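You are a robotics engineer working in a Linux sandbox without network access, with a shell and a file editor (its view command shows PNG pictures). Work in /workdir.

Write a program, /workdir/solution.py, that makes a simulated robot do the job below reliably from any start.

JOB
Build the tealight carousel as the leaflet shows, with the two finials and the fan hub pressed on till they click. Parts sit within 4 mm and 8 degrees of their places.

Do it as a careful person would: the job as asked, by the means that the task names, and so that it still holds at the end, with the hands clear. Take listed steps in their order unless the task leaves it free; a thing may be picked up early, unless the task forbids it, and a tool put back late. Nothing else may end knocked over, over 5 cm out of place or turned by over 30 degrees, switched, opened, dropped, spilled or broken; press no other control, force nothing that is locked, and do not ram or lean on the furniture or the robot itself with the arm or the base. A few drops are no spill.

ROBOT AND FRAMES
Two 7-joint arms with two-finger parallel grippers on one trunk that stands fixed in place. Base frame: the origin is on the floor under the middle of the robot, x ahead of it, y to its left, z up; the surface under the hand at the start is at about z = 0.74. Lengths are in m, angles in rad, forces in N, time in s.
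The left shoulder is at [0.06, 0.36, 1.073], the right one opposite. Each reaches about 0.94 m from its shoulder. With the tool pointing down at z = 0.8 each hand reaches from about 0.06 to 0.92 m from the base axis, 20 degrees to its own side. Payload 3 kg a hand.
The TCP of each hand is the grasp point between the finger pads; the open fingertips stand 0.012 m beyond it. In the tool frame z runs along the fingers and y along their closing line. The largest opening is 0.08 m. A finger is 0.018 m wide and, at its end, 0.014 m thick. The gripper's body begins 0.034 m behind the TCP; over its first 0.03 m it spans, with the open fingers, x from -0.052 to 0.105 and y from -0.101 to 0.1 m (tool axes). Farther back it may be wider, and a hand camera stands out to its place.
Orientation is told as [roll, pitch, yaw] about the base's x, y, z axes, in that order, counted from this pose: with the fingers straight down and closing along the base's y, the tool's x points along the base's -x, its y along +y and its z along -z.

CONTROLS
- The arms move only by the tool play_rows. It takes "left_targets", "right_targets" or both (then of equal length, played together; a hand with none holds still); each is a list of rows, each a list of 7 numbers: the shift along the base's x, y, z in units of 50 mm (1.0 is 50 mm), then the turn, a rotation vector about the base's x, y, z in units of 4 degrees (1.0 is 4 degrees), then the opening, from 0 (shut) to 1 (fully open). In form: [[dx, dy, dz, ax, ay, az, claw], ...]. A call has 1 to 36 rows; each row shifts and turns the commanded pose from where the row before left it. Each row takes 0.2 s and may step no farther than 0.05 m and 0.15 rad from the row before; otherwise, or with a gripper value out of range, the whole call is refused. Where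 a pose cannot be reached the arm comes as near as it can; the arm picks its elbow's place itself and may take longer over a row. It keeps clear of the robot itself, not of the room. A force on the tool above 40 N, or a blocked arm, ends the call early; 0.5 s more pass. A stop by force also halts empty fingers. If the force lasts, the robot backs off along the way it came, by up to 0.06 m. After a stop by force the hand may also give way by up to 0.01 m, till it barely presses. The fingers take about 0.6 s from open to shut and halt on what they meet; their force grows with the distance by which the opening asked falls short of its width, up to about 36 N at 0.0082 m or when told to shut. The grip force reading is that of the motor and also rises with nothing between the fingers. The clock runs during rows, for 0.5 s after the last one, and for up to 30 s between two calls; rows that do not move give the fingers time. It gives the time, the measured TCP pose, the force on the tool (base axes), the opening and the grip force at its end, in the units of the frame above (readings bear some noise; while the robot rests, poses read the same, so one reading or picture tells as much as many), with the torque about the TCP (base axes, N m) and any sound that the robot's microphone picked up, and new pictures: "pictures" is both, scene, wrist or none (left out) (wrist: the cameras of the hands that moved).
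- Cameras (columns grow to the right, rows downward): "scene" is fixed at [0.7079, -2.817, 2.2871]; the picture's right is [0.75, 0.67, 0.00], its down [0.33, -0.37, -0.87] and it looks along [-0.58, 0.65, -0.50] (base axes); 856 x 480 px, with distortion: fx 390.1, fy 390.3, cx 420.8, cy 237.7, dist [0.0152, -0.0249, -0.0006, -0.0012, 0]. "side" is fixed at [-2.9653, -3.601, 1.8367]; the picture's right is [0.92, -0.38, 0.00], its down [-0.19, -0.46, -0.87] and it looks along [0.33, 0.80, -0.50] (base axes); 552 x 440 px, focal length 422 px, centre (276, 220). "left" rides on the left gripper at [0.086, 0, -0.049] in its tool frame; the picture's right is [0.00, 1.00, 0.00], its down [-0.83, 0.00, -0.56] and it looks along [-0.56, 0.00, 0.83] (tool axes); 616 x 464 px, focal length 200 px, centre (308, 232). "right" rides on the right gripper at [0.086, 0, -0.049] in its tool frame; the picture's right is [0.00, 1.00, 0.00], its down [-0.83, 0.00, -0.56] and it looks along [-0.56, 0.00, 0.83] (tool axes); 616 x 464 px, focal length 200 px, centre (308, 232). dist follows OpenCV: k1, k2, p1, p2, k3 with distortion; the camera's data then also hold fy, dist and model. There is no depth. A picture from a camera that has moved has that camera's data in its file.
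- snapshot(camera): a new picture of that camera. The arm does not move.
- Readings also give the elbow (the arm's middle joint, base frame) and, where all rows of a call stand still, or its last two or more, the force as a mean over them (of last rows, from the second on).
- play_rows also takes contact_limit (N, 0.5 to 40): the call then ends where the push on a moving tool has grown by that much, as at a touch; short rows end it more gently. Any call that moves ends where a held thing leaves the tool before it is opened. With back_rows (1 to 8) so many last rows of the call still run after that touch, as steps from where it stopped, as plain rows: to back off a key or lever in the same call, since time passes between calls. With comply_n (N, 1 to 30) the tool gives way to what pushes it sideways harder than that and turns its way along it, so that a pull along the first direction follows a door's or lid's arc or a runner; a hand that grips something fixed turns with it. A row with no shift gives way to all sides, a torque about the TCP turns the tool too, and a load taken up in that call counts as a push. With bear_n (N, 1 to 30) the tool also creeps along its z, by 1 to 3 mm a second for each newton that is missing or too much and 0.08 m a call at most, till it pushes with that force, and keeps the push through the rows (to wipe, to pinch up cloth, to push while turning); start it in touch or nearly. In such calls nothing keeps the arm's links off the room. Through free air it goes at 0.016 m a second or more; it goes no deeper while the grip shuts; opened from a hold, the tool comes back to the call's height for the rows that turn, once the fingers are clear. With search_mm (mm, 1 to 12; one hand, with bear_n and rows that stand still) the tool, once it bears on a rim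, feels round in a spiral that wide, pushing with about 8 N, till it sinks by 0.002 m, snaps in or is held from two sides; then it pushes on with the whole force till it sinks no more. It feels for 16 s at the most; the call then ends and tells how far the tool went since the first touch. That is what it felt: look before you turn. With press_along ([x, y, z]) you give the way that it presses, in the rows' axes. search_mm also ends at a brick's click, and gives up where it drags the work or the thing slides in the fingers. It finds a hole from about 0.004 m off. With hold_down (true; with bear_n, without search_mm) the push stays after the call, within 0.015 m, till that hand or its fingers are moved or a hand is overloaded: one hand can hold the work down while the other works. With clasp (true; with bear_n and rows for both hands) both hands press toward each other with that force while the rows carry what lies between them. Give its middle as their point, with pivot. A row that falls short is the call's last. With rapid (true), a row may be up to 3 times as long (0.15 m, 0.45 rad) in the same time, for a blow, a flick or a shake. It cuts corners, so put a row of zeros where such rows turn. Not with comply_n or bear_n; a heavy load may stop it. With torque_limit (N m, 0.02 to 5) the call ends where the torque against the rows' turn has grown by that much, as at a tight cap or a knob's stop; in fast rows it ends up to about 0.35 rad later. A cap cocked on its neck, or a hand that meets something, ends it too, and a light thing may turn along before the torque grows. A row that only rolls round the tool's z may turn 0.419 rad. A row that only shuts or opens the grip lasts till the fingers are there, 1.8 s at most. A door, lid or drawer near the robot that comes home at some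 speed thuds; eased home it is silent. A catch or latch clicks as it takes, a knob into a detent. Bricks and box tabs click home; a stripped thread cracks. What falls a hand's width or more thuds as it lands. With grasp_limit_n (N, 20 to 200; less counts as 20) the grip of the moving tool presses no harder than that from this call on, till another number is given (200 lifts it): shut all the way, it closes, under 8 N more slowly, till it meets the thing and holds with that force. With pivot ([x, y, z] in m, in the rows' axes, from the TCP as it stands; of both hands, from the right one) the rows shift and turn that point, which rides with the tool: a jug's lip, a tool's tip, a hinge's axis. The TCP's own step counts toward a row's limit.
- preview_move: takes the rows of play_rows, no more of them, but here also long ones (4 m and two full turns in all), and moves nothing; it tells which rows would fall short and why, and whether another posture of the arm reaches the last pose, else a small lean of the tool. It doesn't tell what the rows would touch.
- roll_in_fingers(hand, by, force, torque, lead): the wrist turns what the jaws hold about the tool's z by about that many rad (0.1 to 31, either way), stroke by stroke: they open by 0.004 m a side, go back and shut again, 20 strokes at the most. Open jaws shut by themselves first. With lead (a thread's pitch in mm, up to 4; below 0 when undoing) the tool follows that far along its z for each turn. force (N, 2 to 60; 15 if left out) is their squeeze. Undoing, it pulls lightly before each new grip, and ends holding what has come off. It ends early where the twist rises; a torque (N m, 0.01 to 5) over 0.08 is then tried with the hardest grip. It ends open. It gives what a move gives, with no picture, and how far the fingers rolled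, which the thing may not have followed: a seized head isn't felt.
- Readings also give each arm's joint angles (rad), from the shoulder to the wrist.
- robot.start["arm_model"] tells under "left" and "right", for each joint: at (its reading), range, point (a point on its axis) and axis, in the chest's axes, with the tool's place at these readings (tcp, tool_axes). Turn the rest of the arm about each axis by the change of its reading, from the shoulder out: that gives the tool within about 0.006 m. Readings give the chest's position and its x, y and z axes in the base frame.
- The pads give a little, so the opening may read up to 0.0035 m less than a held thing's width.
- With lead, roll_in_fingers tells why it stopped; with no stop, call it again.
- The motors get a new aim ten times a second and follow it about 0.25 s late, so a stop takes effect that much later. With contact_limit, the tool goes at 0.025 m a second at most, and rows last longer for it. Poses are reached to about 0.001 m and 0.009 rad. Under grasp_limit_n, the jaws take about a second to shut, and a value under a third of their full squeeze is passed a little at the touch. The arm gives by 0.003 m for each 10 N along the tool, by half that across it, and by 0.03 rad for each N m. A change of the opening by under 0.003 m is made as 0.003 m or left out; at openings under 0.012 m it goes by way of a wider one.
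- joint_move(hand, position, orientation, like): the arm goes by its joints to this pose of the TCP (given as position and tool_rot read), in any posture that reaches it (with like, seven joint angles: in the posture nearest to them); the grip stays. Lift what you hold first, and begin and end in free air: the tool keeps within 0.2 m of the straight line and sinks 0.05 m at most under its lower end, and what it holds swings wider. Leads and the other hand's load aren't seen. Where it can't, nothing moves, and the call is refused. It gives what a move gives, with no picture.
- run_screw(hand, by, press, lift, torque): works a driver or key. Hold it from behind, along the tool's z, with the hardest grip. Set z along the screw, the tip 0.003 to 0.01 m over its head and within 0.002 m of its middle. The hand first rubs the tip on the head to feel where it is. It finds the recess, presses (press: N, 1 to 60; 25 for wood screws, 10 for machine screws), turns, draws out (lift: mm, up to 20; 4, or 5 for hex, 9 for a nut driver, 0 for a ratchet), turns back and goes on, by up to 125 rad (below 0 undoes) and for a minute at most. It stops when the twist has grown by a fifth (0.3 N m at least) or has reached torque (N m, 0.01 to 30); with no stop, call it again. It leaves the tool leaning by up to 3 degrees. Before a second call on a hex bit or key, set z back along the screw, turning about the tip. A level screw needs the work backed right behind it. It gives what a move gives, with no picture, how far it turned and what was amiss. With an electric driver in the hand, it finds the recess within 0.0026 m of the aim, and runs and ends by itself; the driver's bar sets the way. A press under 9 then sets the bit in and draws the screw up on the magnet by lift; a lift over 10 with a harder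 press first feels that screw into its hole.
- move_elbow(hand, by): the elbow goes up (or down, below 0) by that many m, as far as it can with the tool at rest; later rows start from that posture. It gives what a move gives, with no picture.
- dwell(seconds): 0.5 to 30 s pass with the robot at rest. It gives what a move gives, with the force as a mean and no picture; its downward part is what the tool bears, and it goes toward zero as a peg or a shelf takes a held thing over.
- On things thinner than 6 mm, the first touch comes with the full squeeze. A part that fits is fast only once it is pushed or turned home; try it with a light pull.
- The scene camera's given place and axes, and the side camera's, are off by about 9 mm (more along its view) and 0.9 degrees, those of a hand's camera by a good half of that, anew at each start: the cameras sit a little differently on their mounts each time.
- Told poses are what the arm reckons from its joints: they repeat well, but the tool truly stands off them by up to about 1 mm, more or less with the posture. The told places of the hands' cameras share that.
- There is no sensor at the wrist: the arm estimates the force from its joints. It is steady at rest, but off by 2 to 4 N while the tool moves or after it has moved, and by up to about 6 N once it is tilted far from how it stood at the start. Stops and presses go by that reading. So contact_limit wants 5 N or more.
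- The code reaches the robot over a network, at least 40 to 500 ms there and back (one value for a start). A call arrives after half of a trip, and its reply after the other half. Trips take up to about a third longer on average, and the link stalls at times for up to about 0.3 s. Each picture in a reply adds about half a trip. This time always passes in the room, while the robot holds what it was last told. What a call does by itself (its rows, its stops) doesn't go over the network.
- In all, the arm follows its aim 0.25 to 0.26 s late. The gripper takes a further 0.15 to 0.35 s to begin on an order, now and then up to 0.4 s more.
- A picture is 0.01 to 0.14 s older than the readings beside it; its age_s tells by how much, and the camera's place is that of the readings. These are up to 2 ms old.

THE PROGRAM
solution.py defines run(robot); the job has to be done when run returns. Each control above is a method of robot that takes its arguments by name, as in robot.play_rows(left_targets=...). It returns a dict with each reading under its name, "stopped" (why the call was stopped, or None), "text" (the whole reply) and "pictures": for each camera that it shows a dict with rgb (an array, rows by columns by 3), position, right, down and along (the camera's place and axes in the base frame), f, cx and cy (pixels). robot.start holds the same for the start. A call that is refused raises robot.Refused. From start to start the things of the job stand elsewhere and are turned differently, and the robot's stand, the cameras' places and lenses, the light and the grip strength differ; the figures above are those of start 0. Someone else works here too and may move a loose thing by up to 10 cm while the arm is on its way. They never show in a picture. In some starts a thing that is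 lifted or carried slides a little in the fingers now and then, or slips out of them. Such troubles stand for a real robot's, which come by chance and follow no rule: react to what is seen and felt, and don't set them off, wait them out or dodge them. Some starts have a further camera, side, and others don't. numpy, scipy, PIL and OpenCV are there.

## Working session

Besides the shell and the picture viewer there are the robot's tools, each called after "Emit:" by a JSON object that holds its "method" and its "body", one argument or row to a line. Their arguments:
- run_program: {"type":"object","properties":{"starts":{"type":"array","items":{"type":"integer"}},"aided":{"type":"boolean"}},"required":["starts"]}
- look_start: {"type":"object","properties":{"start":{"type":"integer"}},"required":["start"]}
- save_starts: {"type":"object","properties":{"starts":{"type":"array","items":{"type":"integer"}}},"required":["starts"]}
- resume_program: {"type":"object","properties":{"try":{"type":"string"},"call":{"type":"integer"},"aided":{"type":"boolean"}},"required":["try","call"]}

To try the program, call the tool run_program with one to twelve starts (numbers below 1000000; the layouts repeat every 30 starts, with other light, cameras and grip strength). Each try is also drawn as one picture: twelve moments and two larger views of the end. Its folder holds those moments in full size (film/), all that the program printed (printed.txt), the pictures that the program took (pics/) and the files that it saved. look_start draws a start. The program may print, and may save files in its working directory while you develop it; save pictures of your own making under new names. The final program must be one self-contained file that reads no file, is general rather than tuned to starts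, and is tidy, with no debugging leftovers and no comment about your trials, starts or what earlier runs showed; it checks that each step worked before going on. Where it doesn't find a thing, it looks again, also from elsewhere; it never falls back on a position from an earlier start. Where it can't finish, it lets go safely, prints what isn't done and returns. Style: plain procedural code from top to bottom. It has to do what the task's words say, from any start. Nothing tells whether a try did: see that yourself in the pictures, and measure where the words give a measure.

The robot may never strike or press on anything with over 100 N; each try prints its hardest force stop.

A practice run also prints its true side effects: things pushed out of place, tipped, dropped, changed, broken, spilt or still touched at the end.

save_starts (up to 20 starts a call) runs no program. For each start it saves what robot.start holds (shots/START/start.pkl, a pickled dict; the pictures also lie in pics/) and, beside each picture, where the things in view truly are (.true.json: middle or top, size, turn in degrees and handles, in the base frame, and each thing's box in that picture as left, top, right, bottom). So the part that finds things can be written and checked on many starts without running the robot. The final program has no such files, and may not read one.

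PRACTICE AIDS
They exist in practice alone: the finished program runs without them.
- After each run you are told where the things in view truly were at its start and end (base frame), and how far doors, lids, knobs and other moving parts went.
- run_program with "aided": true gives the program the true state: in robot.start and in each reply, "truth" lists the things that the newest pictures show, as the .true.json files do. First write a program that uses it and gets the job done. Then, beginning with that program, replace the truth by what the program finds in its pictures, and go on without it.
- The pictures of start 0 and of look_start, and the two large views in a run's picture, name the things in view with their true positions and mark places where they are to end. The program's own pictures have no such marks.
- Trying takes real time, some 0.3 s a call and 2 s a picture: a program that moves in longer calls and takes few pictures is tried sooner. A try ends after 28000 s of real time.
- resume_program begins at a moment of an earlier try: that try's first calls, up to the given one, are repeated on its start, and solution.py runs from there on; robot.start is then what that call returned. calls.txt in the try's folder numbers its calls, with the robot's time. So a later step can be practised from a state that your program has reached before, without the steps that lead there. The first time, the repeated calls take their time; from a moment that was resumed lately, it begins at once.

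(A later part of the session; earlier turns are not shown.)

```bash
cd /workdir && cat src/a_geometry.py src/b_parts.py src/d_motion.py
```

```text
"""Builds the tealight carousel in the leaflet's order with the two hand cameras.

Poses are 4 x 4 matrices in the base frame, lengths are in metres and angles in
degrees. The shapes of the parts and of the hand are written in millimetres.
"""
from functools import lru_cache
from itertools import product
from operator import itemgetter

import cv2
import numpy as np
from numpy.linalg import inv, norm
from scipy.optimize import least_squares
from scipy.spatial import ConvexHull
from scipy.spatial.distance import cdist
from scipy.spatial.transform import Rotation

MM = 0.001
HANDS = ("left", "right")
UP = np.array([0.0, 0.0, 1.0])


# ---------------------------------------------------------------- geometry

def frame(position=(0, 0, 0), yaw=0.0, pitch=0.0, roll=0.0):
    pose = np.eye(4)
    pose[:3, :3] = Rotation.from_euler("xyz", [roll, pitch, yaw], degrees=True).as_matrix()
    pose[:3, 3] = position
    return pose


def apply(pose, points):
    return np.asarray(points, float) @ pose[:3, :3].T + pose[:3, 3]


def shifted(pose, by):
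    result = pose.copy()
    result[..., :3, 3] += by
    return result


def raised(pose, by):
    return shifted(pose, by * UP)


def nudged(pose, step):
    """The pose shifted by step[:3] and turned about its own origin by the rotation vector step[3:]."""
    result = pose.copy()
    result[:3, :3] = Rotation.from_rotvec(step[3:], degrees=True).as_matrix() @ pose[:3, :3]
    result[:3, 3] += step[:3]
    return result


def step_between(start, end):
    turn = Rotation.from_matrix(end[:3, :3] @ start[:3, :3].T).as_rotvec(degrees=True)
    return np.r_[end[:3, 3] - start[:3, 3], turn]


def heading(vector):
    return np.degrees(np.arctan2(vector[..., 1], vector[..., 0]))


def toward(angle):
    return np.array([np.cos(np.radians(angle)), np.sin(np.radians(angle)), 0.0])


def wrapped(angle, period=360.0):
    return (angle + period / 2) % period - period / 2


def tilt(pose):
    return np.degrees(np.arccos(np.clip(pose[..., 2, 2], -1, 1)))


def apart(a, b):
    """Horizontal distance between two poses."""
    return norm(a[:2, 3] - b[:2, 3])


def ring(radius, z):
    angle = np.linspace(0, 2 * np.pi, int(24 + radius), endpoint=False)
    return MM * np.c_[radius * np.cos(angle), radius * np.sin(angle), np.full(len(angle), z)]


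def turned(*profile):
    """Corners of a convex turned piece, given as (radius, height) pairs."""
    return np.vstack([ring(radius, z) for radius, z in profile])


def block(xs, ys, zs):
    return MM * np.array([[x, y, z] for x in xs for y in ys for z in zs], float)


def border(half_x, half_y, z):
    """Points round a rectangle."""
    steps = np.linspace(-0.9, 0.9, 7)
    return np.vstack([block(half_x * steps, (-half_y, half_y), [z]), block((-half_x, half_x), half_y * steps, [z])])


# ---------------------------------------------------------------- the parts

# Colours after white balance: log red/green, log blue/green, tolerance, least and most brightness.
COLOURS = {
    "brown": (0.43, -0.43, 0.15, 0, 9), "pine": (0.16, -0.33, 0.12, 0, 9), "beech": (0.25, -0.44, 0.15, 0, 9),
    "red": (1.05, -0.08, 0.45, 0, 9), "green": (-0.62, -0.55, 0.29, 0, 9), "blue": (-0.35, 0.55, 0.37, 0, 9),
    "brass": (0.28, -0.90, 0.42, 0, 9), "wax": (0.055, -0.135, 0.07, 0.35, 9), "metal": (0.0, 0.0, 0.12, 0, 9),
    "paper": (0.035, -0.075, 0.08, 0.55, 9), "grey": (0.0, -0.02, 0.08, 0.15, 0.85),
}
PILLAR_SPOTS = [frame([x * MM, 0, 0]) for x in (-80, 80)]
TEALIGHT_SPOTS = [frame(MM * (75 * toward(angle) - 7 * UP)) for angle in (50, 130, 230, 310)]
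TREE_SPOTS = [frame(MM * (31 * toward(angle) + 14.5 * UP)) for angle in (30, 150, 270)]
VANE_SPOTS = [frame(MM * (21 * toward(angle) + 25.5 * UP), angle) for angle in range(0, 360, 60)]
BLADE = np.vstack([block([x], (-y, y), (-1.1, 1.1)) for x, y in ((25, 5), (47, 16), (85, 21), (93, 15), (96, 0.1))])
BLADE_SPOT = frame([0, 0, 6 * MM], roll=25)
SHEET = frame(pitch=-60)

# Each thing: its convex pieces with their colours (None: mostly hidden, as a peg in its hole), the outlines of its
# holes, and after how many degrees round its upright axis it looks the same (0: always). Flat things also give points
# just inside and outside their face. A finial is so nearly round that it fits fairly well in any attitude, so it gives
# the one tilt at which it lies and needs more support to be sure.
PARTS = {
    "base": dict(
        pieces=[("brown", turned((100, -20), (100, -1.5), (98.5, 0)))], period=180,
        holes=[ring(3.0, -1)] + [apply(spot, ring(5.0, -1)) for spot in PILLAR_SPOTS],
        inside=np.vstack([ring(90, 0)[::4], ring(45, 0)[::8]]), outside=ring(112, -10)[::5]),
    "tray": dict(
        pieces=[("grey", block((-150, 150), (-130, 130), (-18, 0)))], period=180, holes=[],
        inside=border(142, 122, 0), outside=border(162, 142, -9)),
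    "rack": dict(
        pieces=[("grey", block((-150, 150), (-130, 130), (-18, 0))), (None, block((-140, 140), (1, 17), (0, 16)))],
        period=360, holes=[], inside=border(142, 122, 0), outside=border(162, 142, -9)),
    "leaflet": dict(
        pieces=[("paper", apply(SHEET, block((5, 305), (-211, 211), (-2, 0)))),
                (None, np.vstack([block((8, 205), (-211, 211), [0]), block([160], (-211, 211), [255])]))],
        period=360, holes=[],
        inside=apply(SHEET, np.vstack([block([12], range(-200, 201, 25), [0]),
                                       block(range(30, 300, 30), (-204, 204), [0])])),
        outside=np.vstack([block([-8], range(-200, 201, 25), [0]),
                           apply(SHEET, block(range(20, 150, 20), (-222, 222), [0]))])),
    "tealight": dict(
        pieces=[("metal", turned((18.9, 0), (18.9, 15)))], period=0, holes=[],
        faces=[("wax", ring(18.7, 15), 1), ("metal", ring(18.4, 0), -1)], shows="wax", facing=1, spot=ring(4, 0)[::7],
        inside=np.vstack([ring(16, 15)[::3], ring(8, 15)[::8]]), outside=ring(23, 15)[::4]),
    "turntable": dict(
        pieces=[("pine", turned((46.5, 3), (47.6, 4), (47.6, 13.5), (46.5, 14.5))),
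                ("brass", turned((2.7, 14.5), (2.7, 131), (1.9, 132))),
                (None, turned((2.7, -14), (2.7, 3)))],
        holes=[apply(spot, ring(3.5, -1)) for spot in TREE_SPOTS], period=120, peg="brass"),
    "tree": dict(
        pieces=[("green", turned((11.6, 8.7), (11.6, 16.3), (9, 23))),
                ("green", turned((9.5, 23), (9.5, 27), (5.8, 34))),
                ("green", turned((6.6, 34), (0.3, 47.5))),
                ("beech", turned((7.3, 0), (7.3, 8.7))), (None, turned((3.4, -8), (3.4, 0)))],
        holes=[], period=0, peg="beech"),
    "pillar": dict(
        pieces=[("beech", turned((7.4, 19), (8.6, 35), (8.6, 62), (7.8, 74))),
                ("beech", turned((8.7, 0), (8.7, 9.3), (7, 13))),
                ("beech", turned((7, 13), (8.9, 16.5), (7.4, 20))),
                ("beech", turned((7.8, 74), (8.9, 79.5), (7, 83))),
                ("beech", turned((7, 83), (8.8, 87), (8.8, 95))),
                ("beech", turned((3.9, 95), (3.9, 114), (3.1, 115))),
                (None, turned((4.8, -14), (4.8, 0)))],
        holes=[], period=0, peg="beech"),
    "beam": dict(
        pieces=[("brown", np.vstack([block((-93, 93), (-11.9, 11.9), (1.4, 10.6)),
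                                     block((-91.6, 91.6), (-10.5, 10.5), (0, 12))]))],
        holes=[ring(3.5, 10.3)] + [apply(spot, ring(4.4, 10.3)) for spot in PILLAR_SPOTS], period=180),
    "finial": dict(
        pieces=[("blue", turned((7.5, 0), (7.5, 9.6))),
                ("blue", turned((6.4, 9.6), (6.4, 14.3), (4.3, 18.4), (0.3, 21.9)))],
        holes=[], period=0, lies=90, sure=0.78),
    "hub": dict(
        pieces=[("red", turned((28.3, 10), (29.1, 10.8), (29.1, 24.7), (28.3, 25.5))),
                ("red", turned((11, 0), (11.8, 0.8), (11.8, 10)))],
        holes=[apply(spot, block((-4.7, 4.7), (-3.1, 3.1), [-0.6])) for spot in VANE_SPOTS], period=60),
    "vane": dict(
        pieces=[("pine", apply(BLADE_SPOT, BLADE)),
                ("pine", block((-6.1, 35), (-5, 5), (0, 11.7))),
                (None, block((-4.5, 4.5), (-2.8, 2.8), (-10.3, 0)))],
        holes=[], period=360, peg="pine",
        inside=np.vstack([block(range(-3, 50, 8), [0], [6]),
                          apply(BLADE_SPOT, block((52, 70, 88), (-13, 0, 13), [0]))]),
        outside=np.vstack([block((-2, 10, 22), (-15, 15), [6]), block((-15, 104), (-6, 0, 6), [6])])),
}
# A tealight that lies on its face is as grey as the table and shows only by the edge of its bottom.
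UNDERSIDE = dict(PARTS["tealight"], shows="edge", facing=-1, spot=ring(18.9, 0)[::3], inside=ring(18.9, 0)[::2],
                 outside=np.vstack([ring(12, 0), ring(27, 0)])[::4])


def bare(part):
    """The part with its peg in sight."""
    return dict(part, pieces=[(colour or part["peg"], corners) for colour, corners in part["pieces"]])


# ---------------------------------------------------------------- moving

SHOULDERS = {"left": np.array([0.06, 0.36, 1.073]), "right": np.array([0.06, -0.36, 1.073])}
WRIST_MIDDLE = {"left": -45.0, "right": 45.0}
ROW_UNITS = np.array([0.05] * 3 + [4.0] * 3)
ARMS = {hand: dict(mount=np.zeros(6), white=np.full(3, 0.6), opening=0.08, held=None) for hand in HANDS}
STATE = dict(robot=None, reply=None, hand=None, aim=None, table=0.74, things=[])


def tool_now(hand):
    return tool_of(STATE["reply"], hand)


def aim_of(hand):
    """The commanded pose; that of a hand that has been idle is where it stands."""
    return STATE["aim"] if STATE["hand"] == hand else tool_now(hand)


def coordinates(hand, tool):
    """x, y, z, yaw, pitch and roll of a tool pose, the yaw counted as the wrist's last joint would turn."""
    roll, pitch, yaw = Rotation.from_matrix((tool @ FINGERS_DOWN)[:3, :3]).as_euler("xyz", degrees=True)
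    middle = heading(tool[:3, 3] - SHOULDERS[hand]) + WRIST_MIDDLE[hand]
    return np.r_[tool[:3, 3], middle + wrapped(yaw - middle), pitch, roll]


def between(hand, start, end, stride, turn=8.0):
    """Tool poses from start to end, at most so far apart and turned so far against each other."""
    start, end = coordinates(hand, start), coordinates(hand, end)
    count = np.ceil(max(norm((end - start)[:3]) / stride, np.abs(end - start)[3:].sum() / turn, 1))
    return [frame(each[:3], *each[3:]) @ FINGERS_DOWN for each in np.linspace(start, end, int(count) + 1)[1:]]


def rows_along(hand, poses):
    claw = float(np.clip(ARMS[hand]["opening"] / 0.08, 0, 1))
    return [(step_between(start, end) / ROW_UNITS).tolist() + [claw]
            for start, end in zip([aim_of(hand)] + poses, poses)]


def play(hand, poses, pictures="none", **options):
    """Moves the tool through the poses, one a row unless they lie too far apart. Gives the last reply."""
    while True:
        poses = [each for start, end in zip([aim_of(hand)] + poses, poses)
                 for each in between(hand, start, end, 0.048, 8.4)]
        part, poses = poses[:36], poses[36:]
        reply = STATE["robot"].play_rows(**{hand + "_targets": rows_along(hand, part)}, **options,
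                                         pictures="none" if poses else pictures)
        aim, tool = part[-1], tool_of(reply, hand)
        if reply["stopped"]:
            line = np.vstack([np.linspace(start[:3, 3], end[:3, 3], 20)
                              for start, end in zip([aim_of(hand)] + part, part)])
            nearest = np.argmin(norm(line - tool[:3, 3], axis=1))
            aim = shifted(part[nearest // 20], line[nearest] - part[nearest // 20][:3, 3])
        error = step_between(aim, tool)
        aim = nudged(aim, error * (1 if norm(error[:3]) > 1.3 * MM or norm(error[3:]) > 0.7 else 0.3))
        STATE.update(reply=reply, hand=hand, aim=aim)
        if not poses or reply["stopped"] or norm(step_between(part[-1], tool)[:3]) > 0.01:
            return reply


def move(hand, *goals, stride=0.04, still=0, **options):
    """Moves the tool in straight lines through the goals."""
    poses = [aim_of(hand)]
    for goal in goals:
        poses += between(hand, poses[-1], goal, stride)
    return play(hand, poses[1:] + poses[-1:] * still, **options)


def grip(hand, opening):
    """Sets the fingers' opening and gives the one they reach."""
    ARMS[hand]["opening"] = opening
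    return play(hand, [aim_of(hand)] * 2)[hand + "_width"]


def view_here(hand):
    """Lets the hand come to rest and takes a view."""
    reply = play(hand, [aim_of(hand)] * 2, pictures="wrist")
    return make_view(reply, reply["pictures"][hand], hand, ARMS[hand]["mount"], ARMS[hand]["white"])
```

```bash
cd /workdir && cat src/e_room.py; diff src/g_grasp.py v/src_056/g_grasp.py
```

```text
# ---------------------------------------------------------------- keeping clear

FAR = 0.03
UPPER_ARM, FOREARM = 0.327, 0.393
FOLDED, STRETCHED, BENT_BACK, MOST_LEAN = 0.19, 0.71, -10, 76
PARKED = {hand: frame([0.33, side * 0.55, 1.05]) @ FINGERS_DOWN for hand, side in zip(HANDS, (1, -1))}
PALM = [block((-23, 23), (-102, 102), (-33, -50)), block((-33, 33), (-102, 102), (-50, -100)),
        block((-53, 0), (-17, 17), (-39, -76)), block((68, 106), (-15, 15), (-33, -70)),
        np.vstack([block((70, 90), (-7, 7), [-60]), block((20, 45), (-7, 7), [-115])]),
        turned((46, -100), (60, -170), (60, -280))]


def solid(pieces):
    """Convex pieces as their face planes and as points along their edges, for measuring gaps."""
    hulls = [ConvexHull(corners) for corners in pieces]
    points = np.vstack(pieces + [
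        np.linspace(hull.points[hull.simplices], hull.points[np.roll(hull.simplices, 1, axis=1)], 40).reshape(-1, 3)
        for hull in hulls])
    points = points[np.unique(np.round(points / 0.004), axis=0, return_index=True)[1]]
    return dict(points=points, planes=[np.unique(hull.equations.round(6), axis=0) for hull in hulls],
                low=points.min(axis=0) - FAR, high=points.max(axis=0) + FAR, radius=norm(points, axis=1).max())


@lru_cache(maxsize=None)
def solid_of(kind, pegs=True):
    return solid(PALM if kind == "palm" else [corners for colour, corners in PARTS[kind]["pieces"] if colour or pegs])


@lru_cache(maxsize=None)
def fingers(opening):
    return solid(finger_pieces(opening))


def distance_to(shape, points):
    points = points[((points > shape["low"]) & (points < shape["high"])).all(axis=1)]
    if not len(points):
        return FAR
    return min((points @ planes[:, :3].T + planes[:, 3]).max(axis=1).min() for planes in shape["planes"])


def gap(shape, pose, things):
    """The least distance, up to FAR, from a solid at a pose to the table and the things."""
    least = min(FAR, apply(pose, shape["points"])[:, 2].min() - STATE["table"])
    for thing in things:
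        other = solid_of(thing["kind"])
        relative = inv(thing["pose"]) @ pose
        if norm(relative[:3, 3]) < shape["radius"] + other["radius"] + FAR:
            least = min(least, distance_to(other, apply(relative, shape["points"])),
                        distance_to(shape, apply(inv(relative), other["points"])))
    return least


def others(*things):
    return [each for each in STATE["things"] if not any(each is thing for thing in things)]


def hand_gap(hand, tool):
    """The least distance from the hand and what it holds to anything else."""
    held = ARMS[hand]["held"]
    shapes = [(solid_of("palm"), tool), (fingers(held["width"] if held else round(ARMS[hand]["opening"], 3)), tool)]
    if held:
        shapes.append((solid_of(held["kind"]), tool @ held["hold"]))
    return min(gap(shape, pose, others(held)) for shape, pose in shapes)


def stretch(hand, tool):
    """The distance from the shoulder to the wrist, and how far the hand bends in from the line of the forearm."""
    axis = tool[..., :3, 2]
    arm = tool[..., :3, 3] - 0.207 * axis - SHOULDERS[hand]
    along, across = (arm * axis).sum(axis=-1), norm(np.cross(arm, axis), axis=-1) - 0.088
    length = np.hypot(along, across)
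    forearm = np.arccos(np.clip((length ** 2 + FOREARM ** 2 - UPPER_ARM ** 2) / (2 * length * FOREARM), -1, 1))
    return length, np.degrees(np.arctan2(across, along) - forearm) - 12


def lean_of(tool):
    return 180 - tilt(tool)


def twist(hand, tool):
    """How far the wrist's last joint is from the middle of its range."""
    return abs(wrapped(heading(-tool[..., 0]) - heading(tool[..., :3, 3] - SHOULDERS[hand]) - WRIST_MIDDLE[hand]))


def within_reach(hand, tool):
    """The pose shifted level, if need be, till the arm is neither stretched nor folded and its wrist not bent back."""
    outward = toward(heading(tool[:3, 3] - 0.207 * tool[:3, 2] - SHOULDERS[hand]))
    for _ in range(8):
        length, bend = stretch(hand, tool)
        tool = shifted(tool, outward * (np.clip(length, FOLDED, STRETCHED) - length + 0.004 * max(BENT_BACK - bend, 0)))
    return tool


def way(hand, start, goal, height):
    """Tool poses that lead up to a height, across and down to the goal."""
    up, over = (raised(pose, max(height - pose[2, 3], 0)) for pose in (start, goal))
    poses = between(hand, start, up, 0.02) + [up] + between(hand, up, over, 0.035) + [over]
    return [within_reach(hand, pose) for pose in poses + between(hand, over, goal, 0.02)[:-1]] + [goal]


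def feasible(hand, poses):
    """Asks the robot whether the arm can follow these poses."""
    some = [poses[k] for k in np.unique(np.linspace(0, len(poses) - 1, 30).round().astype(int))]
    try:
        reply = STATE["robot"].preview_move(**{hand + "_targets": rows_along(hand, some)})
    except STATE["robot"].Refused:
        return False
    return not any("fall short" in key for key in reply)


def lowest_way(hand, goal):
    """The lowest way to the goal that keeps clear of everything."""
    start = aim_of(hand)
    for height in np.arange(max(start[2, 3], goal[2, 3]), 1.17, 0.015):
        across = between(hand, *(raised(pose, height - pose[2, 3]) for pose in (start, goal)), 0.02)
        if all(hand_gap(hand, within_reach(hand, pose)) > 0.014 for pose in across):
            return way(hand, start, goal, height)
    return way(hand, start, goal, 1.17)


def raise_elbow(hand):
    """Brings the elbow back over the arm if it has swung aside."""
    aside = toward(heading(tool_now(hand)[:3, 3] - SHOULDERS[hand]) + 90)
    if abs((STATE["reply"][hand + "_elbow"] - SHOULDERS[hand]) @ aside) > 0.1:
        STATE["reply"] = STATE["robot"].move_elbow(hand=hand, by=0.2)
        STATE.update(hand=hand, aim=tool_now(hand))


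def unfold(hand):
    """Takes an arm that has turned over in itself high above the table and into its usual posture. Tells if it did."""
    joints, tool = STATE["reply"][hand + "_joint angles"], aim_of(hand)
    if max(abs(joints[2]), abs(joints[4])) < 1.2:
        return False
    bearing = heading(tool[:3, 3] - SHOULDERS[hand])
    home = SHOULDERS[hand] + 0.42 * toward(bearing) + 0.03 * UP
    for ahead in (0.0, 0.05, 0.1, 0.15):
        poses = between(hand, tool, shifted(tool, ahead * toward(bearing) + (home[2] - tool[2, 3]) * UP), 0.02)
        if feasible(hand, poses):
            play(hand, poses)
            break
    say("unfold", hand, "at call", len(LOG) + OFFSET[0], np.round(joints, 2))  #DEV
    try:
        STATE["reply"] = STATE["robot"].joint_move(
            hand=hand, position=home.tolist(), orientation=[0, 0, np.radians(bearing)],
            like=[-np.radians(bearing), -0.2, 0, 2.3, 0, 1.0, 0])
    except STATE["robot"].Refused:
        return False
    STATE.update(hand=hand, aim=tool_now(hand))
    return True


def go(hand, goal):
    """Takes the hand to the goal by the lowest clear way. Tells if it got there."""
    if lean_of(goal) > MOST_LEAN:
        return False
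    for attempt in range(2):
        poses = lowest_way(hand, goal)
        if feasible(hand, poses):
            stopped = play(hand, poses)["stopped"]
            if stopped or norm(step_between(tool_now(hand), goal)[:3]) < 0.005:
                return not stopped
        if attempt or not unfold(hand):
            return False


def park(hand):
    if apart(tool_now(hand), PARKED[hand]) > 0.05:
        if not go(hand, PARKED[hand]):
            play(hand, lowest_way(hand, PARKED[hand]))
        raise_elbow(hand)


def make_room(hand):
    park(HANDS[1 - HANDS.index(hand)])


def travel(hand, goal):
    """Takes the hand to the goal, with the other one out of its way. Tells if it got there."""
    make_room(hand)
    return go(hand, goal)


def look_from(hand, tool):
    """A view from this tool pose, or from as near above it as is safe; no view where the arm can't get there."""
    make_room(hand)
    for lift in np.arange(0, 0.2, 0.01):
        goal = within_reach(hand, raised(tool, lift))
        if hand_gap(hand, goal) > 0.018:
            return [view_here(hand)] if twist(hand, goal) < 160 and go(hand, goal) else []
    return []


def camera_at(place, yaw, lean=0.0, roll=0.0):
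    """The tool pose that has the hand's camera at this place."""
    return frame(place, yaw, -lean, roll) @ FINGERS_DOWN @ frame(-CAMERA_PLACE)


13,20c13,14
< # A vane that has fallen may be taken askew by its shank, or by its tab to roll it over.
< VANE_SEATS = [frame(GRIPS["vane"][0][0], spin, roll=roll) for spin in (0, 180) for roll in range(-30, 31, 15)] + [
<     frame(point, spin) for point in block([0], [0], (-6, -11)) for spin in (90, 270)]
< # The tilts at which a part may be set down to be taken anew: it then stands, or falls upright or onto its rim or side.
< RELEASES = {"tealight": (0, 15, 30, 45, 90, 105), "hub": (0, 30, 60, 86, 98), "finial": (0, 15), "tree": (0,),
<             "vane": (25, -25, -42, 45, 80, 95, 108)}
< # How far over the surface a part is let go of, where the hand reaches below it.
< RELEASE_HEIGHTS = {"finial": [0.004], "vane": [0.004, 0.018]}
---
> # The tilts at which a part may be set down to be taken anew: it then stands, or falls upright or onto its rim.
> RELEASES = {"tealight": (0, 15, 30, 45, 90, 105), "hub": (0, 30, 60, 86, 98), "finial": (0, 15), "tree": (0,)}
35,36c29
<     seats = VANE_SEATS if tumbled and kind == "vane" else [
<         frame(point, spin, roll=roll) for point in points for spin in range(0, period, 180 if period >= 180 else 15)]
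---
>     spins = range(0, period, 180 if period >= 180 else 15)
38,57c31,33
<     return [(abs(lean) / (100 if tumbled else 25) + (depth * MM + norm(seat[:3, 3] - points[0])) / 0.02
<              + tilt(seat) / 30, seat @ frame(pitch=lean) @ FINGERS_DOWN @ frame([0, 0, -depth * MM]))
<             for seat, lean, depth in product(seats, leans, (3.5, 6.5, 9.5))]
< 
< 
< def as_held(kind, grasp):
<     """The grasp once the fingers have shut, for a vane's shank comes square in them."""
<     shank, closing = frame(GRIPS["vane"][0][0]), grasp[:3, 1]
<     if kind != "vane" or abs(closing[1]) < 0.7:
<         return grasp
<     return shank @ frame(roll=-np.degrees(np.arctan(closing[2] / closing[1]))) @ inv(shank) @ grasp
< 
< 
< def attitudes_at(thing, slant):
<     """The thing's poses with its tilt changed to this one; a vane is rolled so far with its blade's edge down."""
<     kind, pose = thing["kind"], thing["pose"]
<     if kind == "vane" and slant != tilt(pose):
<         return [frame(roll=-slant)]
<     return [nudged(each, np.r_[-each[:3, 3], (tilt(pose) - slant) * toward(heading(each[:3, 2]) - 90)])
<             for each in alike(kind, pose)[::1 if PARTS[kind]["period"] else 24]]
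---
>     return [(abs(lean) / (100 if tumbled else 25) + (depth * MM + norm(point - points[0])) / 0.02,
>              frame(point, spin, roll=roll) @ frame(pitch=lean) @ FINGERS_DOWN @ frame([0, 0, -depth * MM]))
>             for point, spin, lean, depth in product(points, spins, leans, (3.5, 6.5, 9.5))]
62c38
<     kind = thing["kind"]
---
>     kind, now = thing["kind"], tilt(thing["pose"])
71,74c47,51
<     for slant, yaw in product(slants, range(0, 360, 20)):
<         for pose in frame(yaw=yaw) @ attitudes_at(thing, slant):
<             foot = np.r_[apply(pose, middle)[:2], apply(pose, corners)[:, 2].min()]
<             places += [dict(cost=abs(slant) / 45, pose=shifted(pose, spot - foot), host=None) for spot in spots]
---
>     for slant, pose in product(slants, alike(kind, thing["pose"])[::1 if PARTS[kind]["period"] else 24]):
>         righted = nudged(pose, np.r_[-pose[:3, 3], (now - slant) * toward(heading(pose[:3, 2]) - 90)])
>         for each in (frame(yaw=yaw) @ righted for yaw in range(0, 360, 20)):
>             foot = np.r_[apply(each, middle)[:2], apply(each, corners)[:, 2].min()]
>             places += [dict(cost=slant / 45, pose=shifted(each, spot - foot), host=None) for spot in spots]
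79c56,59
<     """Where a part that has fallen over can be left more upright. A tree rights itself in a pillar's hole."""
---
>     """Where a part that has fallen over can be left more upright.
> 
>     A finial is let go of a little higher, as the fingertips reach below it. A tree rights itself in a pillar's hole.
>     """
81,83c61,63
<     places = [dict(place, cost=place["cost"] + 30 * height, pose=raised(place["pose"], height))
<               for place in spare_places(thing, [slant for slant in RELEASES.get(kind, ()) if abs(slant) < now - 10])
<               for height in RELEASE_HEIGHTS.get(kind, [0])]
---
>     places = spare_places(thing, [slant for slant in RELEASES.get(kind, ()) if slant < now - 10])
>     if kind == "finial":
>         places = [dict(place, pose=raised(place["pose"], 0.004)) for place in places]
138c118
<                 giving = strains(hand, places @ as_held(kind, grasp)) + [target["cost"] for target in targets]
---
>                 giving = strains(hand, places @ grasp) + [target["cost"] for target in targets]
146,147c126
<             tools = places @ as_held(kind, grasp)
<             target, second = easiest(tools, giving, bound - first, opening_for(kind), others(thing))
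---
>             target, second = easiest(places @ grasp, giving, bound - first, opening_for(kind), others(thing))
179c158
<         for tool in (source @ grasp, target["pose"] @ as_held(thing["kind"], grasp)):
---
>         for tool in (source @ grasp, target["pose"] @ grasp):
```

```bash
cd /workdir && cat src/c_vision.py
```

```text
# ---------------------------------------------------------------- seeing

CAMERA_PLACE = np.array([0.086, 0.0, -0.049])
FINGERS_DOWN = np.diag([-1.0, 1.0, -1.0, 1.0])
FINGER = [block((-9.5, 9.5), (0, 14), (12.7, -5)),
          np.vstack([block((-10, 10), (6, 15), [-5]), block((-11, 11), (13, 27), (-18, -36))])]


def tool_of(reply, hand):
    roll, pitch, yaw = np.degrees(reply[hand + "_tool_rot"])
    return frame(reply[hand + "_position"], yaw, pitch, roll) @ FINGERS_DOWN


def make_view(reply, picture, hand, mount, white):
    axes = Rotation.from_matrix(np.c_[picture["right"], picture["down"], picture["along"]]).as_matrix()
    view = dict(hand=hand, tool=tool_of(reply, hand), opening=reply[hand + "_width"], axes=axes, f=picture["f"],
                centre=np.array([picture["cx"], picture["cy"]]) - 0.5, rgb=np.uint8(picture["rgb"]),
                white=np.float32(white), maps={})
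    return aim_view(view, mount)


def project(view, points):
    local = (points - view["camera"][:3, 3]) @ view["camera"][:3, :3]
    return view["centre"] + view["f"] * local[..., :2] / np.maximum(local[..., 2:], 0.005)


def sample(image, pixels):
    """An 8-bit image's values, from 0 to 1, at pixel positions of any shape; 0 outside it."""
    flat = np.clip(pixels, -9, 9999).reshape(-1, 2).astype(np.float32)
    grid = np.pad(flat, ((0, 512 - len(flat) % 512), (0, 0))).reshape(-1, 512, 2)
    values = cv2.remap(image, grid, None, cv2.INTER_LINEAR) / np.float32(255)
    return values.reshape(-1, *image.shape[2:])[:len(flat)].reshape(pixels.shape[:-1] + image.shape[2:])


def finger_pieces(opening):
    return [(corners + [0, opening / 2, 0]) * [1, side, 1] for corners in FINGER for side in (1, -1)]


def place_camera(view, mount):
    view["camera"] = np.eye(4)
    view["camera"][:3, :3] = view["axes"] @ Rotation.from_rotvec(mount[3:], degrees=True).as_matrix()
    view["camera"][:3, 3] = apply(view["tool"], CAMERA_PLACE + mount[:3])


def masked(view, pieces):
    """The view with these pieces, given by their corners in the room, left out of account."""
    free = view["free"].copy()
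    for corners in pieces:
        hull = cv2.convexHull(np.clip(project(view, corners), -9999, 9999).round().astype(np.int32))
        cv2.fillConvexPoly(free, hull, 0)
        cv2.polylines(free, [hull], True, 0, 2)
    return dict(view, free=free)


def aim_view(view, mount):
    """Corrects the view's camera by its mounting error and masks the hand out of the picture."""
    place_camera(view, mount)
    view["free"] = np.pad(np.full(np.array(view["rgb"].shape[:2]) - 8, 255, np.uint8), 4)
    hand = finger_pieces(view["opening"]) + [block((-21, 21), (-102, 102), (-35, -70))]
    view["free"] = masked(view, [apply(view["tool"], piece) for piece in hand])["free"]
    return view


def likeness(view, colour):
    """An 8-bit image of how well the picture matches a colour."""
    if colour not in view["maps"]:
        soft = cv2.GaussianBlur(view["rgb"] / np.float32(255), (0, 0), 1.0) / view["white"] + 0.04
        light = soft.mean(axis=2)
        if colour == "dark":
            match = 1 / (1 + (light / cv2.GaussianBlur(light, (0, 0), 7) / 0.7) ** 4)
        elif colour == "edge":
            match = 1 - 1 / (1 + (cv2.dilate(np.hypot(*np.gradient(np.log(light))), None) / 0.035) ** 2)
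        else:
            red, blue, tolerance, least, most = COLOURS[colour]
            distance = np.hypot(np.log(soft[..., 0] / soft[..., 1]) - red, np.log(soft[..., 2] / soft[..., 1]) - blue)
            match = np.clip(0.5 + 5 * np.minimum(light - least, most - light), 0, 1) / (1 + (distance / tolerance) ** 4)
        view["maps"][colour] = np.uint8(255 * match + 0.5)
    return view["maps"][colour]


def trace(view, pose, corners):
    """Points along a convex piece's outline in the picture: in the part's frame, as pixels, and their normals."""
    pixels = project(view, apply(pose, corners))
    order = cv2.convexHull(pixels.astype(np.float32), returnPoints=False)[:, 0]
    order = np.r_[order, order[0]]
    sides = np.diff(pixels[order], axis=0)
    lengths = norm(sides, axis=1) + 1e-9
    ends = np.cumsum(lengths)
    along = np.linspace(0, ends[-1], int(np.clip(ends[-1] / 2.5, 10, 160)), endpoint=False) + 1e-6
    side = np.minimum(np.searchsorted(ends, along), len(ends) - 1)
    share = (1 - (ends[side] - along) / lengths[side])[:, None]
    points = corners[order[side]] * (1 - share) + corners[order[side + 1]] * share
    normals = sides[side][:, ::-1] * [1, -1] / lengths[side, None]
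    return points, project(view, apply(pose, points)), normals


def covered(pixels, outline):
    """Which pixels lie within a traced outline."""
    _, rim, normals = outline
    return ((pixels[:, None] - rim) * normals).sum(axis=2).max(axis=1) < 0


def outlines(view, part, pose):
    """The visible outlines of a part as (colour, points, pixels, normals)."""
    traces = [trace(view, pose, corners) for _, corners in part["pieces"]]
    result = []
    for (colour, _), own in zip(part["pieces"], traces):
        keep = np.ones(len(own[0]), bool)
        for other in traces:
            if other is not own:
                keep &= ~covered(own[1] + 0.3 * own[2], other)
        if colour in COLOURS:
            result.append((colour, *(array[keep] for array in own)))
    for colour, corners, side in [("dark", hole, 1) for hole in part["holes"]] + part.get("faces", []):
        sight = view["camera"][:3, 3] - apply(pose, corners.mean(axis=0))
        if side * sight @ pose[:3, 2] > (0.15 if colour == "wax" else 0.45) * norm(sight):
            result.append((colour, *trace(view, pose, corners)))
    return result


def find_edges(view, part, pose, span):
    """Looks up to span pixels across the part's outline for its true edge.

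    Gives one row for each outline point in view: the point (3), its edge's pixel (2), the normal (2) and a weight.
    """
    rows = [np.zeros((0, 8))]
    offsets = np.arange(-span - 2.5, span + 2.6, 0.5)
    for colour, points, pixels, normals in outlines(view, part, pose):
        seen = sample(view["free"], pixels) > 0.99
        if not seen.any():
            continue
        points, pixels, normals = points[seen], pixels[seen], normals[seen]
        across = pixels[:, None] + normals[:, None] * offsets[:, None]
        along = normals[:, None, ::-1] * [0.8, -0.8]
        rgb = sum(sample(view["rgb"], across + side * along) for side in (-1, 0, 1)) / (3 * view["white"])
        match = sample(likeness(view, colour), across) * sample(view["free"], across)
        change = norm(rgb[:, 6:-2] - rgb[:, 2:-6], axis=2)
        strength = change * match[:, :-8] * (1.0 if colour == "metal" else 1.15 - match[:, 8:])
        peaks = (change[:, 1:-1] >= change[:, :-2]) & (change[:, 1:-1] >= change[:, 2:])
        strength = strength[:, 1:-1] * peaks * sample(view["free"], across[:, 9:-1])
        best = np.argmax(strength / (1 + (offsets[5:-5] / span) ** 2), axis=1)
        index = np.arange(len(best))
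        before, at, after = (change[index, best + k] for k in range(3))
        offset = offsets[best + 5] + 0.25 * np.clip((after - before) / (2 * at - before - after + 1e-9), -1, 1)
        contrast = strength[index, best] / (0.2 + 0.8 * np.minimum(rgb[index, best + 5].mean(axis=1), 1))
        weight = np.clip((contrast - 0.02) / 0.06, 0, 1)
        rows.append(np.c_[points, pixels + normals * offset[:, None], normals, weight])
    return np.vstack(rows)


def misfit(view, pose, edges):
    """How many pixels each outline point lies off its edge."""
    return ((project(view, apply(pose, edges[:, :3])) - edges[:, 3:5]) * edges[:, 5:7]).sum(axis=1)


def support(views, pose, edges):
    """The share of the outline in view that lies on an edge of the right colour."""
    good = np.concatenate([rows[:, 7] * (np.abs(misfit(view, pose, rows)) < 1.0) for view, rows in zip(views, edges)])
    return good.sum() / max(len(good), 20)


def robust(errors, scale):
    return np.sign(errors) * scale * np.sqrt(np.log1p((errors / scale) ** 2))


def fit(views, part, pose, play, spans=(6, 3, 2), pivot=None):
    """Moves a part onto its edges in the views. Gives its pose and its support.

    play tells how far it may be off along (mm) and about (degrees) the axes of pivot, by default those of the room.
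    """
    play = np.array(play, float) * [MM, MM, MM, 1, 1, 1]
    free = np.eye(6)[:, play > 0] * play[:, None]
    values = np.zeros(free.shape[1])
    pivot = frame(pose[:3, 3]) if pivot is None else pivot
    offset = inv(pivot) @ pose

    def moved(trial):
        return pivot @ nudged(np.eye(4), free @ trial) @ offset

    def errors(trial):
        now = moved(trial)
        return np.concatenate([rows[:, 7] * robust(misfit(view, now, rows), span / 4)
                               for view, rows in zip(views, edges)] + [trial])

    for span in spans:
        edges = [find_edges(view, part, moved(values), span) for view in views]
        values = least_squares(errors, values, max_nfev=8).x
    return moved(values), support(views, moved(values), edges)


def colour_score(views, colour, points, facing=None):
    """The mean match with a colour over points (... x n x 3) in all views that show them, or their face."""
    total = weight = 0
    for view in views:
        pixels = project(view, points)
        free = sample(view["free"], pixels)
        sight = view["camera"][:3, 3] - points[..., 0, :]
        distance = norm(sight, axis=-1)
        trust = np.minimum(0.3 / distance, 1) ** 2
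        if facing is not None:
            trust = trust * np.clip(((sight * facing).sum(axis=-1) / distance - 0.15) / 0.2, 0, 1)
        total = total + trust * (free * sample(likeness(view, colour), pixels)).sum(axis=-1)
        weight = weight + trust * free.sum(axis=-1)
    return total / (weight + 0.15 * points.shape[-2])


def spin_onto_holes(views, part, pose, least=0.0):
    """The pose turned about its own axis till its holes lie on dark spots, if any show well enough."""
    middles = np.array([hole.mean(axis=0) for hole in part["holes"]])
    yaws = np.arange(-part["period"] / 2 - 2, part["period"] / 2 + 2.1)
    scores = colour_score(views, "dark", np.array([apply(pose @ frame(yaw=yaw), middles) for yaw in yaws]))
    scores = np.convolve(scores, np.full(5, 0.2), "valid") - 0.0004 * np.abs(yaws[2:-2])
    note("   spin", round(scores.max(), 2), yaws[2 + np.argmax(scores)])  #DEV
    return pose @ frame(yaw=yaws[2 + np.argmax(scores)]) if scores.max() > least else pose


def lean_onto_spindle(views, pose):
    """The turntable's pose leaned, within the play of its pin, till its spindle lies on brass."""
    upright = frame(pose[:3, 3], heading(pose[:3, 0]))
    leans = lattice([0, 0, 0], [4, 4, 0], 0.25)
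    points = np.vstack([ring(2.2, z)[::7] for z in range(60, 131, 14)]) @ upright[:3, :3].T
    turns = Rotation.from_rotvec(leans, degrees=True).as_matrix()
    scores = colour_score(views, "brass", pose[:3, 3] + points @ turns.swapaxes(1, 2))
    best = leans[scores >= scores.max() - 0.02].mean(axis=0)
    return nudged(upright, np.r_[0, 0, 0, best]) if scores.max() > 0.3 else pose


def measure(views, part, pose, play, pivot=None):
    """Fits a part to the views from a pose that is nearly right. Gives its pose and its support."""
    if part["holes"] and part["period"] < 180:
        pose = fit(views, dict(part, holes=[]), pose, [*play[:5], 0], (8, 4), pivot)[0]
        pose = spin_onto_holes(views, part, pose, 0.5)
    return fit(views, part, pose, play, (8, 5, 4, 3, 2), pivot)


def along_axis(part, pose):
    axis = toward(0) if part["period"] >= 180 else UP
    return [pose @ frame(by * MM * axis) for by in (0, 8, -8, 16, -16)]


def best_fit(views, part, starts, play, pivot=None):
    """Measures a part from the first of these poses and, if that leaves doubt, from the others too."""
    pose, good = measure(views, part, starts[0], play, pivot)
    rivals = [measure(views, part, start, play, pivot) for start in starts[1:] if good < 0.62]
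    return max([(pose, good)] + [rival for rival in rivals if rival[1] > good + 0.2], key=itemgetter(1))


def solve_mount(views, base):
    """Finds how the camera truly sits on the hand from several views of the base.

    Gives the mounting error, the base's pose and its support.
    """
    scale = np.array([10 * MM] * 3 + [1.0] * 3 + [20 * MM, 20 * MM, 5 * MM, 10.0])
    values = np.zeros(10)

    def arrange(trial):
        trial = trial * scale
        for view in views:
            place_camera(view, trial[:6])
        return nudged(base, np.r_[trial[6:9], 0, 0, trial[9]])

    for span in (28, 10, 4, 3, 2, 2):
        pose = arrange(values)
        for view in views:
            aim_view(view, values[:6] * scale[:6])
        if span == 3:
            spun = spin_onto_holes(views, PARTS["base"], pose)
            base[:3, :3], pose = spun[:3, :3], spun
        part = PARTS["base"] if span <= 3 else dict(PARTS["base"], holes=[])
        edges = [find_edges(view, part, pose, span) for view in views]

        def errors(trial):
            moved = arrange(trial)
            return np.concatenate([rows[:, 7] * robust(misfit(view, moved, rows), span / 4)
                                   for view, rows in zip(views, edges)] + [trial])

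        values = least_squares(errors, values, max_nfev=15).x
    pose = arrange(values)
    return values[:6] * scale[:6], pose, support(views, pose, edges)


def probes(part):
    """The colour by which a part is found, and points within it that must show that colour."""
    colour = part.get("shows", part["pieces"][0][0])
    if "inside" in part:
        return colour, part["inside"]
    own = [corners for each, corners in part["pieces"] if each == colour]
    pick = np.random.default_rng(0)
    return colour, np.vstack([corners.mean(axis=0) + share * pick.permutation(corners - corners.mean(axis=0))[:count]
                              for corners in own for share, count in ((0.9, 24 // len(own)), (0.5, 12 // len(own)))])


def pose_scores(views, part, places, turns):
    """How well the part shows with the middle of its probes at these places and turned by these matrices."""
    colour, inside = probes(part)
    facing = part["facing"] * turns[..., 2] if "facing" in part else None
    offsets = [points - inside.mean(axis=0) for points in (inside, part.get("outside")) if points is not None]
    scores = [colour_score(views, colour, places[..., None, :] + each @ turns.swapaxes(-1, -2), facing)
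              for each in offsets]
    return scores[0] - sum(scores[1:])


def climb(views, part, place, turn, play):
    """Betters a rough pose by trying poses round it."""
    dice = np.random.default_rng(0)
    for size in (1.0, 0.6, 0.35, 0.2):
        steps = np.vstack([np.zeros(6), dice.uniform(-size, size, (150, 6)) * play])
        places = place + MM * steps[:, :3]
        turns = Rotation.from_rotvec(steps[:, 3:], degrees=True).as_matrix() @ turn
        scores = pose_scores(views, part, places, turns)
        best = np.argmax(np.where(scores >= scores.max() - 0.01, -norm(
            places - places[scores >= scores.max() - 0.01].mean(axis=0), axis=1), -np.inf))
        place, turn = places[best], turns[best]
    pose = np.eye(4)
    pose[:3, :3], pose[:3, 3] = turn, place - turn @ probes(part)[1].mean(axis=0)
    return pose, scores[best]


def attitudes(part, tumbled):
    """The ways in which a part may lie, as rotation matrices."""
    yaws = np.arange(0, 360, 20)
    if not tumbled:
        angles = [(0, 0, yaw) for yaw in np.arange(0, part["period"] if part["period"] >= 180 else 1, 10)]
    elif "lies" in part:
        angles = [(0, part["lies"], yaw) for yaw in yaws]
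    elif part["period"] >= 180:
        angles = list(product(range(0, part["period"], 45), (0, 30), yaws))
    else:
        angles = [(0, 0, 0), (180, 0, 0)] + [(0, pitch, yaw) for pitch in range(23, 160, 22) for yaw in yaws]
    return Rotation.from_euler("xyz", angles, degrees=True).as_matrix()


def lattice(centre, reach, step):
    axes = [middle + np.arange(-span, span + 1e-6, step) for middle, span in zip(centre, reach)]
    return np.stack(np.meshgrid(*axes, indexing="ij"), axis=-1).reshape(-1, 3)


def corners_of(thing):
    return [apply(thing["pose"], corners) for _, corners in PARTS[thing["kind"]]["pieces"]]


def middle_of(thing):
    return apply(thing["pose"], probes(PARTS[thing["kind"]])[1].mean(axis=0))


def find_flat(views, kind, places, yaws):
    """The pose of the base, a tray or the leaflet among these places and yaws, and how well it shows there."""
    part = PARTS[kind]
    turns = Rotation.from_euler("z", np.array(yaws, float)[:, None], degrees=True).as_matrix()
    middles = places[:, None] + turns @ part["inside"].mean(axis=0)
    scores = pose_scores(views, part, middles, turns)
    place, turn = np.unravel_index(np.argmax(scores), scores.shape)
    return climb(views, part, middles[place, turn], turns[turn], [10, 10, 0, 0, 0, 4])


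def resting(height):
    """Whether a part whose lowest point is this high lies on the table, on a tray, or on the base or in its recess."""
    return (np.abs(height - STATE["table"]) < 0.0035) | (np.abs(height - STATE["table"] - 0.0175) < 0.0055)
```

```bash
cd /workdir && cat x/vdrop.py; echo ------; cat x/drop.py; echo ------; cat x/only1.py; echo -----; cat build.py; echo ------; cat t43.py; echo -----; cat ed.py; echo ----; cat ns.sh; ls runs | tail -30; df -h /workdir | tail -1
```

```text
# data only: lets four of the vanes go on their way and leaves them where they fall
DROP = dict(dice=None, which=None, count=0, last=None)
def FAULT(robot, k):
    h = "left" if "left_targets" in k else "right"
    rows, held = k[h + "_targets"], ARMS[h]["held"]
    if DROP["dice"] is None:
        DROP["dice"] = np.random.default_rng(int(robot.start["pictures"]["left"]["rgb"].sum()) if robot.start.get("pictures") else 1)
        DROP["which"] = set(DROP["dice"].permutation(6)[:4].tolist())
    if not held or held["kind"] != "vane" or len(rows) < 10 or len(k) > 2 or not holding(h) or held is DROP["last"]:
        return None
    DROP["last"] = held; DROP["count"] += 1
    if DROP["count"] - 1 not in DROP["which"]:
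        return None
    n = int(DROP["dice"].integers(1, min(14, len(rows) - 3)))
    rows = [list(r) for r in rows[:n + 3]]
    for r in rows[n:]:
        r[6] = min(1.0, (held["width"] + 0.006) / 0.08)
    robot.play_rows(**{h + "_targets": rows}, pictures="none")
    r = dict(robot.play_rows(**{h + "_targets": [[0] * 6 + [0.0]] * 3}, pictures="none"))
    r["stopped"] = "forced drop"
    note("SAY dropped", held["kind"], "row", n, "of", len(k[h + "_targets"]), "at call", len(LOG) + OFFSET[0], np.round(r[h + "_position"], 3), r[h + "_width"])
    return r
plain_next = next_move
def next_move(kind):
    global loose
    if kind != "vane":
        return plain_next(kind)
    if not DROP["count"]:
        for t in known("vane"): t["racked"] = True
    keep = loose
    loose = lambda kind: [t for t in keep(kind) if t.get("racked")]
    try:
        thing, choice = plain_next(kind)
    finally:
        loose = keep
    if choice is None:
        raise Enough()
    return thing, choice
------


DROP = dict(dice=None, kinds=None, skip={})
DROP_KINDS, DROP_COUNT = ["tree", "pillar", "finial", "vane"], 4
def FAULT(robot, k):
    h = "left" if "left_targets" in k else "right"
    rows, held = k[h + "_targets"], ARMS[h]["held"]
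    if DROP["dice"] is None:
        DROP["dice"] = np.random.default_rng(int(robot.start["pictures"]["left"]["rgb"].sum()) if robot.start.get("pictures") else 1)
        DROP["kinds"] = [str(x) for x in DROP["dice"].permutation(DROP_KINDS)[:DROP_COUNT]]
        DROP["skip"] = {x: int(DROP["dice"].integers(0, KIT[x][0])) for x in DROP["kinds"]}
    if not held or held["kind"] not in DROP["kinds"] or len(rows) < 10 or len(k) > 2 or not holding(h):
        return None
    if sum(bool(t["host"]) for t in known(held["kind"])) < DROP["skip"][held["kind"]]:
        return None
    DROP["kinds"].remove(held["kind"])
    n = int(DROP["dice"].integers(1, min(14, len(rows) - 1)))
    rows = [list(r) for r in rows[:n + 3]]
    for r in rows[n:]:
        r[6] = min(1.0, (held["width"] + 0.012) / 0.08)
    robot.play_rows(**{h + "_targets": rows}, pictures="none")
    r = dict(robot.play_rows(**{h + "_targets": [[0] * 6 + [0.0]] * 3}, pictures="none"))
    r["stopped"] = "forced drop"
    note("SAY dropped", held["kind"], "at call", len(LOG) + OFFSET[0], np.round(r[h + "_position"], 3), r[h + "_width"])
    return r
------

class OnlyFirst:
    kind = None
    def __contains__(self, tag):
        self.kind = self.kind or tag
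        return tag == self.kind
ONLY = OnlyFirst()
-----
#!/usr/bin/env python3
# build.py final | dev [extra files] | resume RUN:CALL[:refind] ... [extra files]
import sys,glob,pickle,base64,os
import numpy as np
text=''.join(open(f).read() for f in sorted(glob.glob('/workdir/src/[a-y]_*.py')))
mode=sys.argv[1]; extra=sys.argv[2:]
if mode=='final':
    text=''.join(l for l in text.splitlines(True) if '#DEV' not in l)
else:
    resumes=[]
    for spec in [e for e in extra if ':' in e]:
        run,call,*refind=spec.split(':'); call=int(call)
        st=pickle.load(open(f'/workdir/runs/{run}/state.pkl','rb'))
        log=pickle.load(open(f'/workdir/runs/{run}/log.pkl','rb'))
        r=log[call-1-st.get('offset',0)]
        k=call-1-st.get('offset',0)
        while 'left_position' not in log[k]: k-=1
        r=log[k]
        key=[float(x) for x in list(r['left_position'])+list(r['right_position'])+[r['time']/1000]]
        resumes.append((call,base64.b64encode(st['checks'][call]).decode(),key,refind))
    extra=[e for e in extra if ':' not in e]
    text+=''.join(open(f).read() for f in extra)+open('/workdir/x/common.py').read()+f'RESUMES = {resumes!r}\n'
open('/workdir/solution.py','w').write(text.rstrip()+'\n')
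------
# offline plans for each fallen vane of 057, the other fallen ones removed: t43.py [case numbers]
from rv import *
import dev,copy,multiprocessing as mp
dev.note=lambda *a:None
def rp(pose):
    u=pose[2,:3]; return np.degrees(np.arctan2(u[1],u[2])),np.degrees(-np.arcsin(u[0]))
def cases():
    out=[]
    for s in range(180,191):
        st=pickle.load(open(f'runs/057_start{s}/state.pkl','rb')); seen=[]
        for call in sorted(st['checks']):
            arms,state=pickle.loads(st['checks'][call])
            if not any(t['host'] for t in state['things'] if t['kind']=='hub') or not any(t.get('racked') for t in state['things']): continue
            for i,t in enumerate(state['things']):
                if t['kind']=='vane' and not t['host'] and not t.get('racked') and not any(np.allclose(t['pose'],p) for p in seen):
                    seen.append(t['pose']); out.append((s,call,i,st['checks'][call]))
    return out
def prepare(case):
    s,call,i,blob=case; arms,state=pickle.loads(blob); ARMS.update(arms); STATE.update(state)
    th=STATE['things'][i]
    STATE['things']=[t for t in STATE['things'] if t is th or t['kind']!='vane' or t['host'] or t.get('racked')]
    return th
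def solve(th):
    for roll in (ROLLS if th["kind"]!="vane" else [0]):
        for k,tg in enumerate(destinations(th)):
            c=choose(th,alike(th['kind'],th['pose']),tg,roll)
            if c: return roll,k,c
def one(a):
    n,case=a; th=prepare(case); t=time.time(); r=solve(th)
    head='%2d %d #%d r%4.0f p%3.0f yaw%4.0f rel %s'%(n,case[0],case[1],*rp(th['pose']),heading(th['pose'][:,0]),((th['pose'][:3,3]-known('base')[0]['pose'][:3,3])/MM).round())
    if not r: return head+' NONE %.0fs'%(time.time()-t)
    roll,k,c=r
    return head+' roll %d stage %d %s at %s lean %.0f->%.0f to r%.0f %.0fs'%(roll,k,c[0][0],(c[2][:3,3]/MM).round(),lean_of(c[1]@c[2]),lean_of(c[3]["pose"]@as_held("vane",c[2])),rp(c[3]['pose'])[0],time.time()-t)
if __name__=='__main__':
    C=list(enumerate(cases()))
    if sys.argv[1:]: C=[C[int(x)] for x in sys.argv[1:]]
    with mp.Pool(2) as p:
        for l in p.imap(one,C): print(l,flush=True)
-----
def sub(p,a,b):
    p='/workdir/src/'+p; s=open(p).read(); assert a in s,(p,a); open(p,'w').write(s.replace(a,b))
def cut(p,a,b,new):
    p='/workdir/src/'+p; s=open(p).read(); i=s.index(a); j=s.index(b,i) if b else len(s); open(p,'w').write(s[:i]+new+s[j:])
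----
#!/bin/bash
# ns.sh RUN [n]: notes in short
echo == $1; grep -v "^  #\|^   s\|^  cand\|inf$\|^searched\|^over\|^  preview" runs/$1/notes.txt | sed 's/, / /g; s/\(\.[0-9][0-9][0-9]\)[0-9]*/\1/g' | cut -c1-130 | head -${2:-24}
055_start192
055_start193
055_start194
055_start195
055_start196
056_start197
056_start198
056_start199
056_start200
056_start201
056_start202
056_start203
056_start204
056_start205
056_start206
056_start207
056_start208
057_start180
057_start181
057_start182
057_start183
057_start184
057_start185
057_start186
057_start187
057_start188
057_start189
057_start190
057_start191
058_start182
/dev/vda        252G   12G   71G  14% /
```

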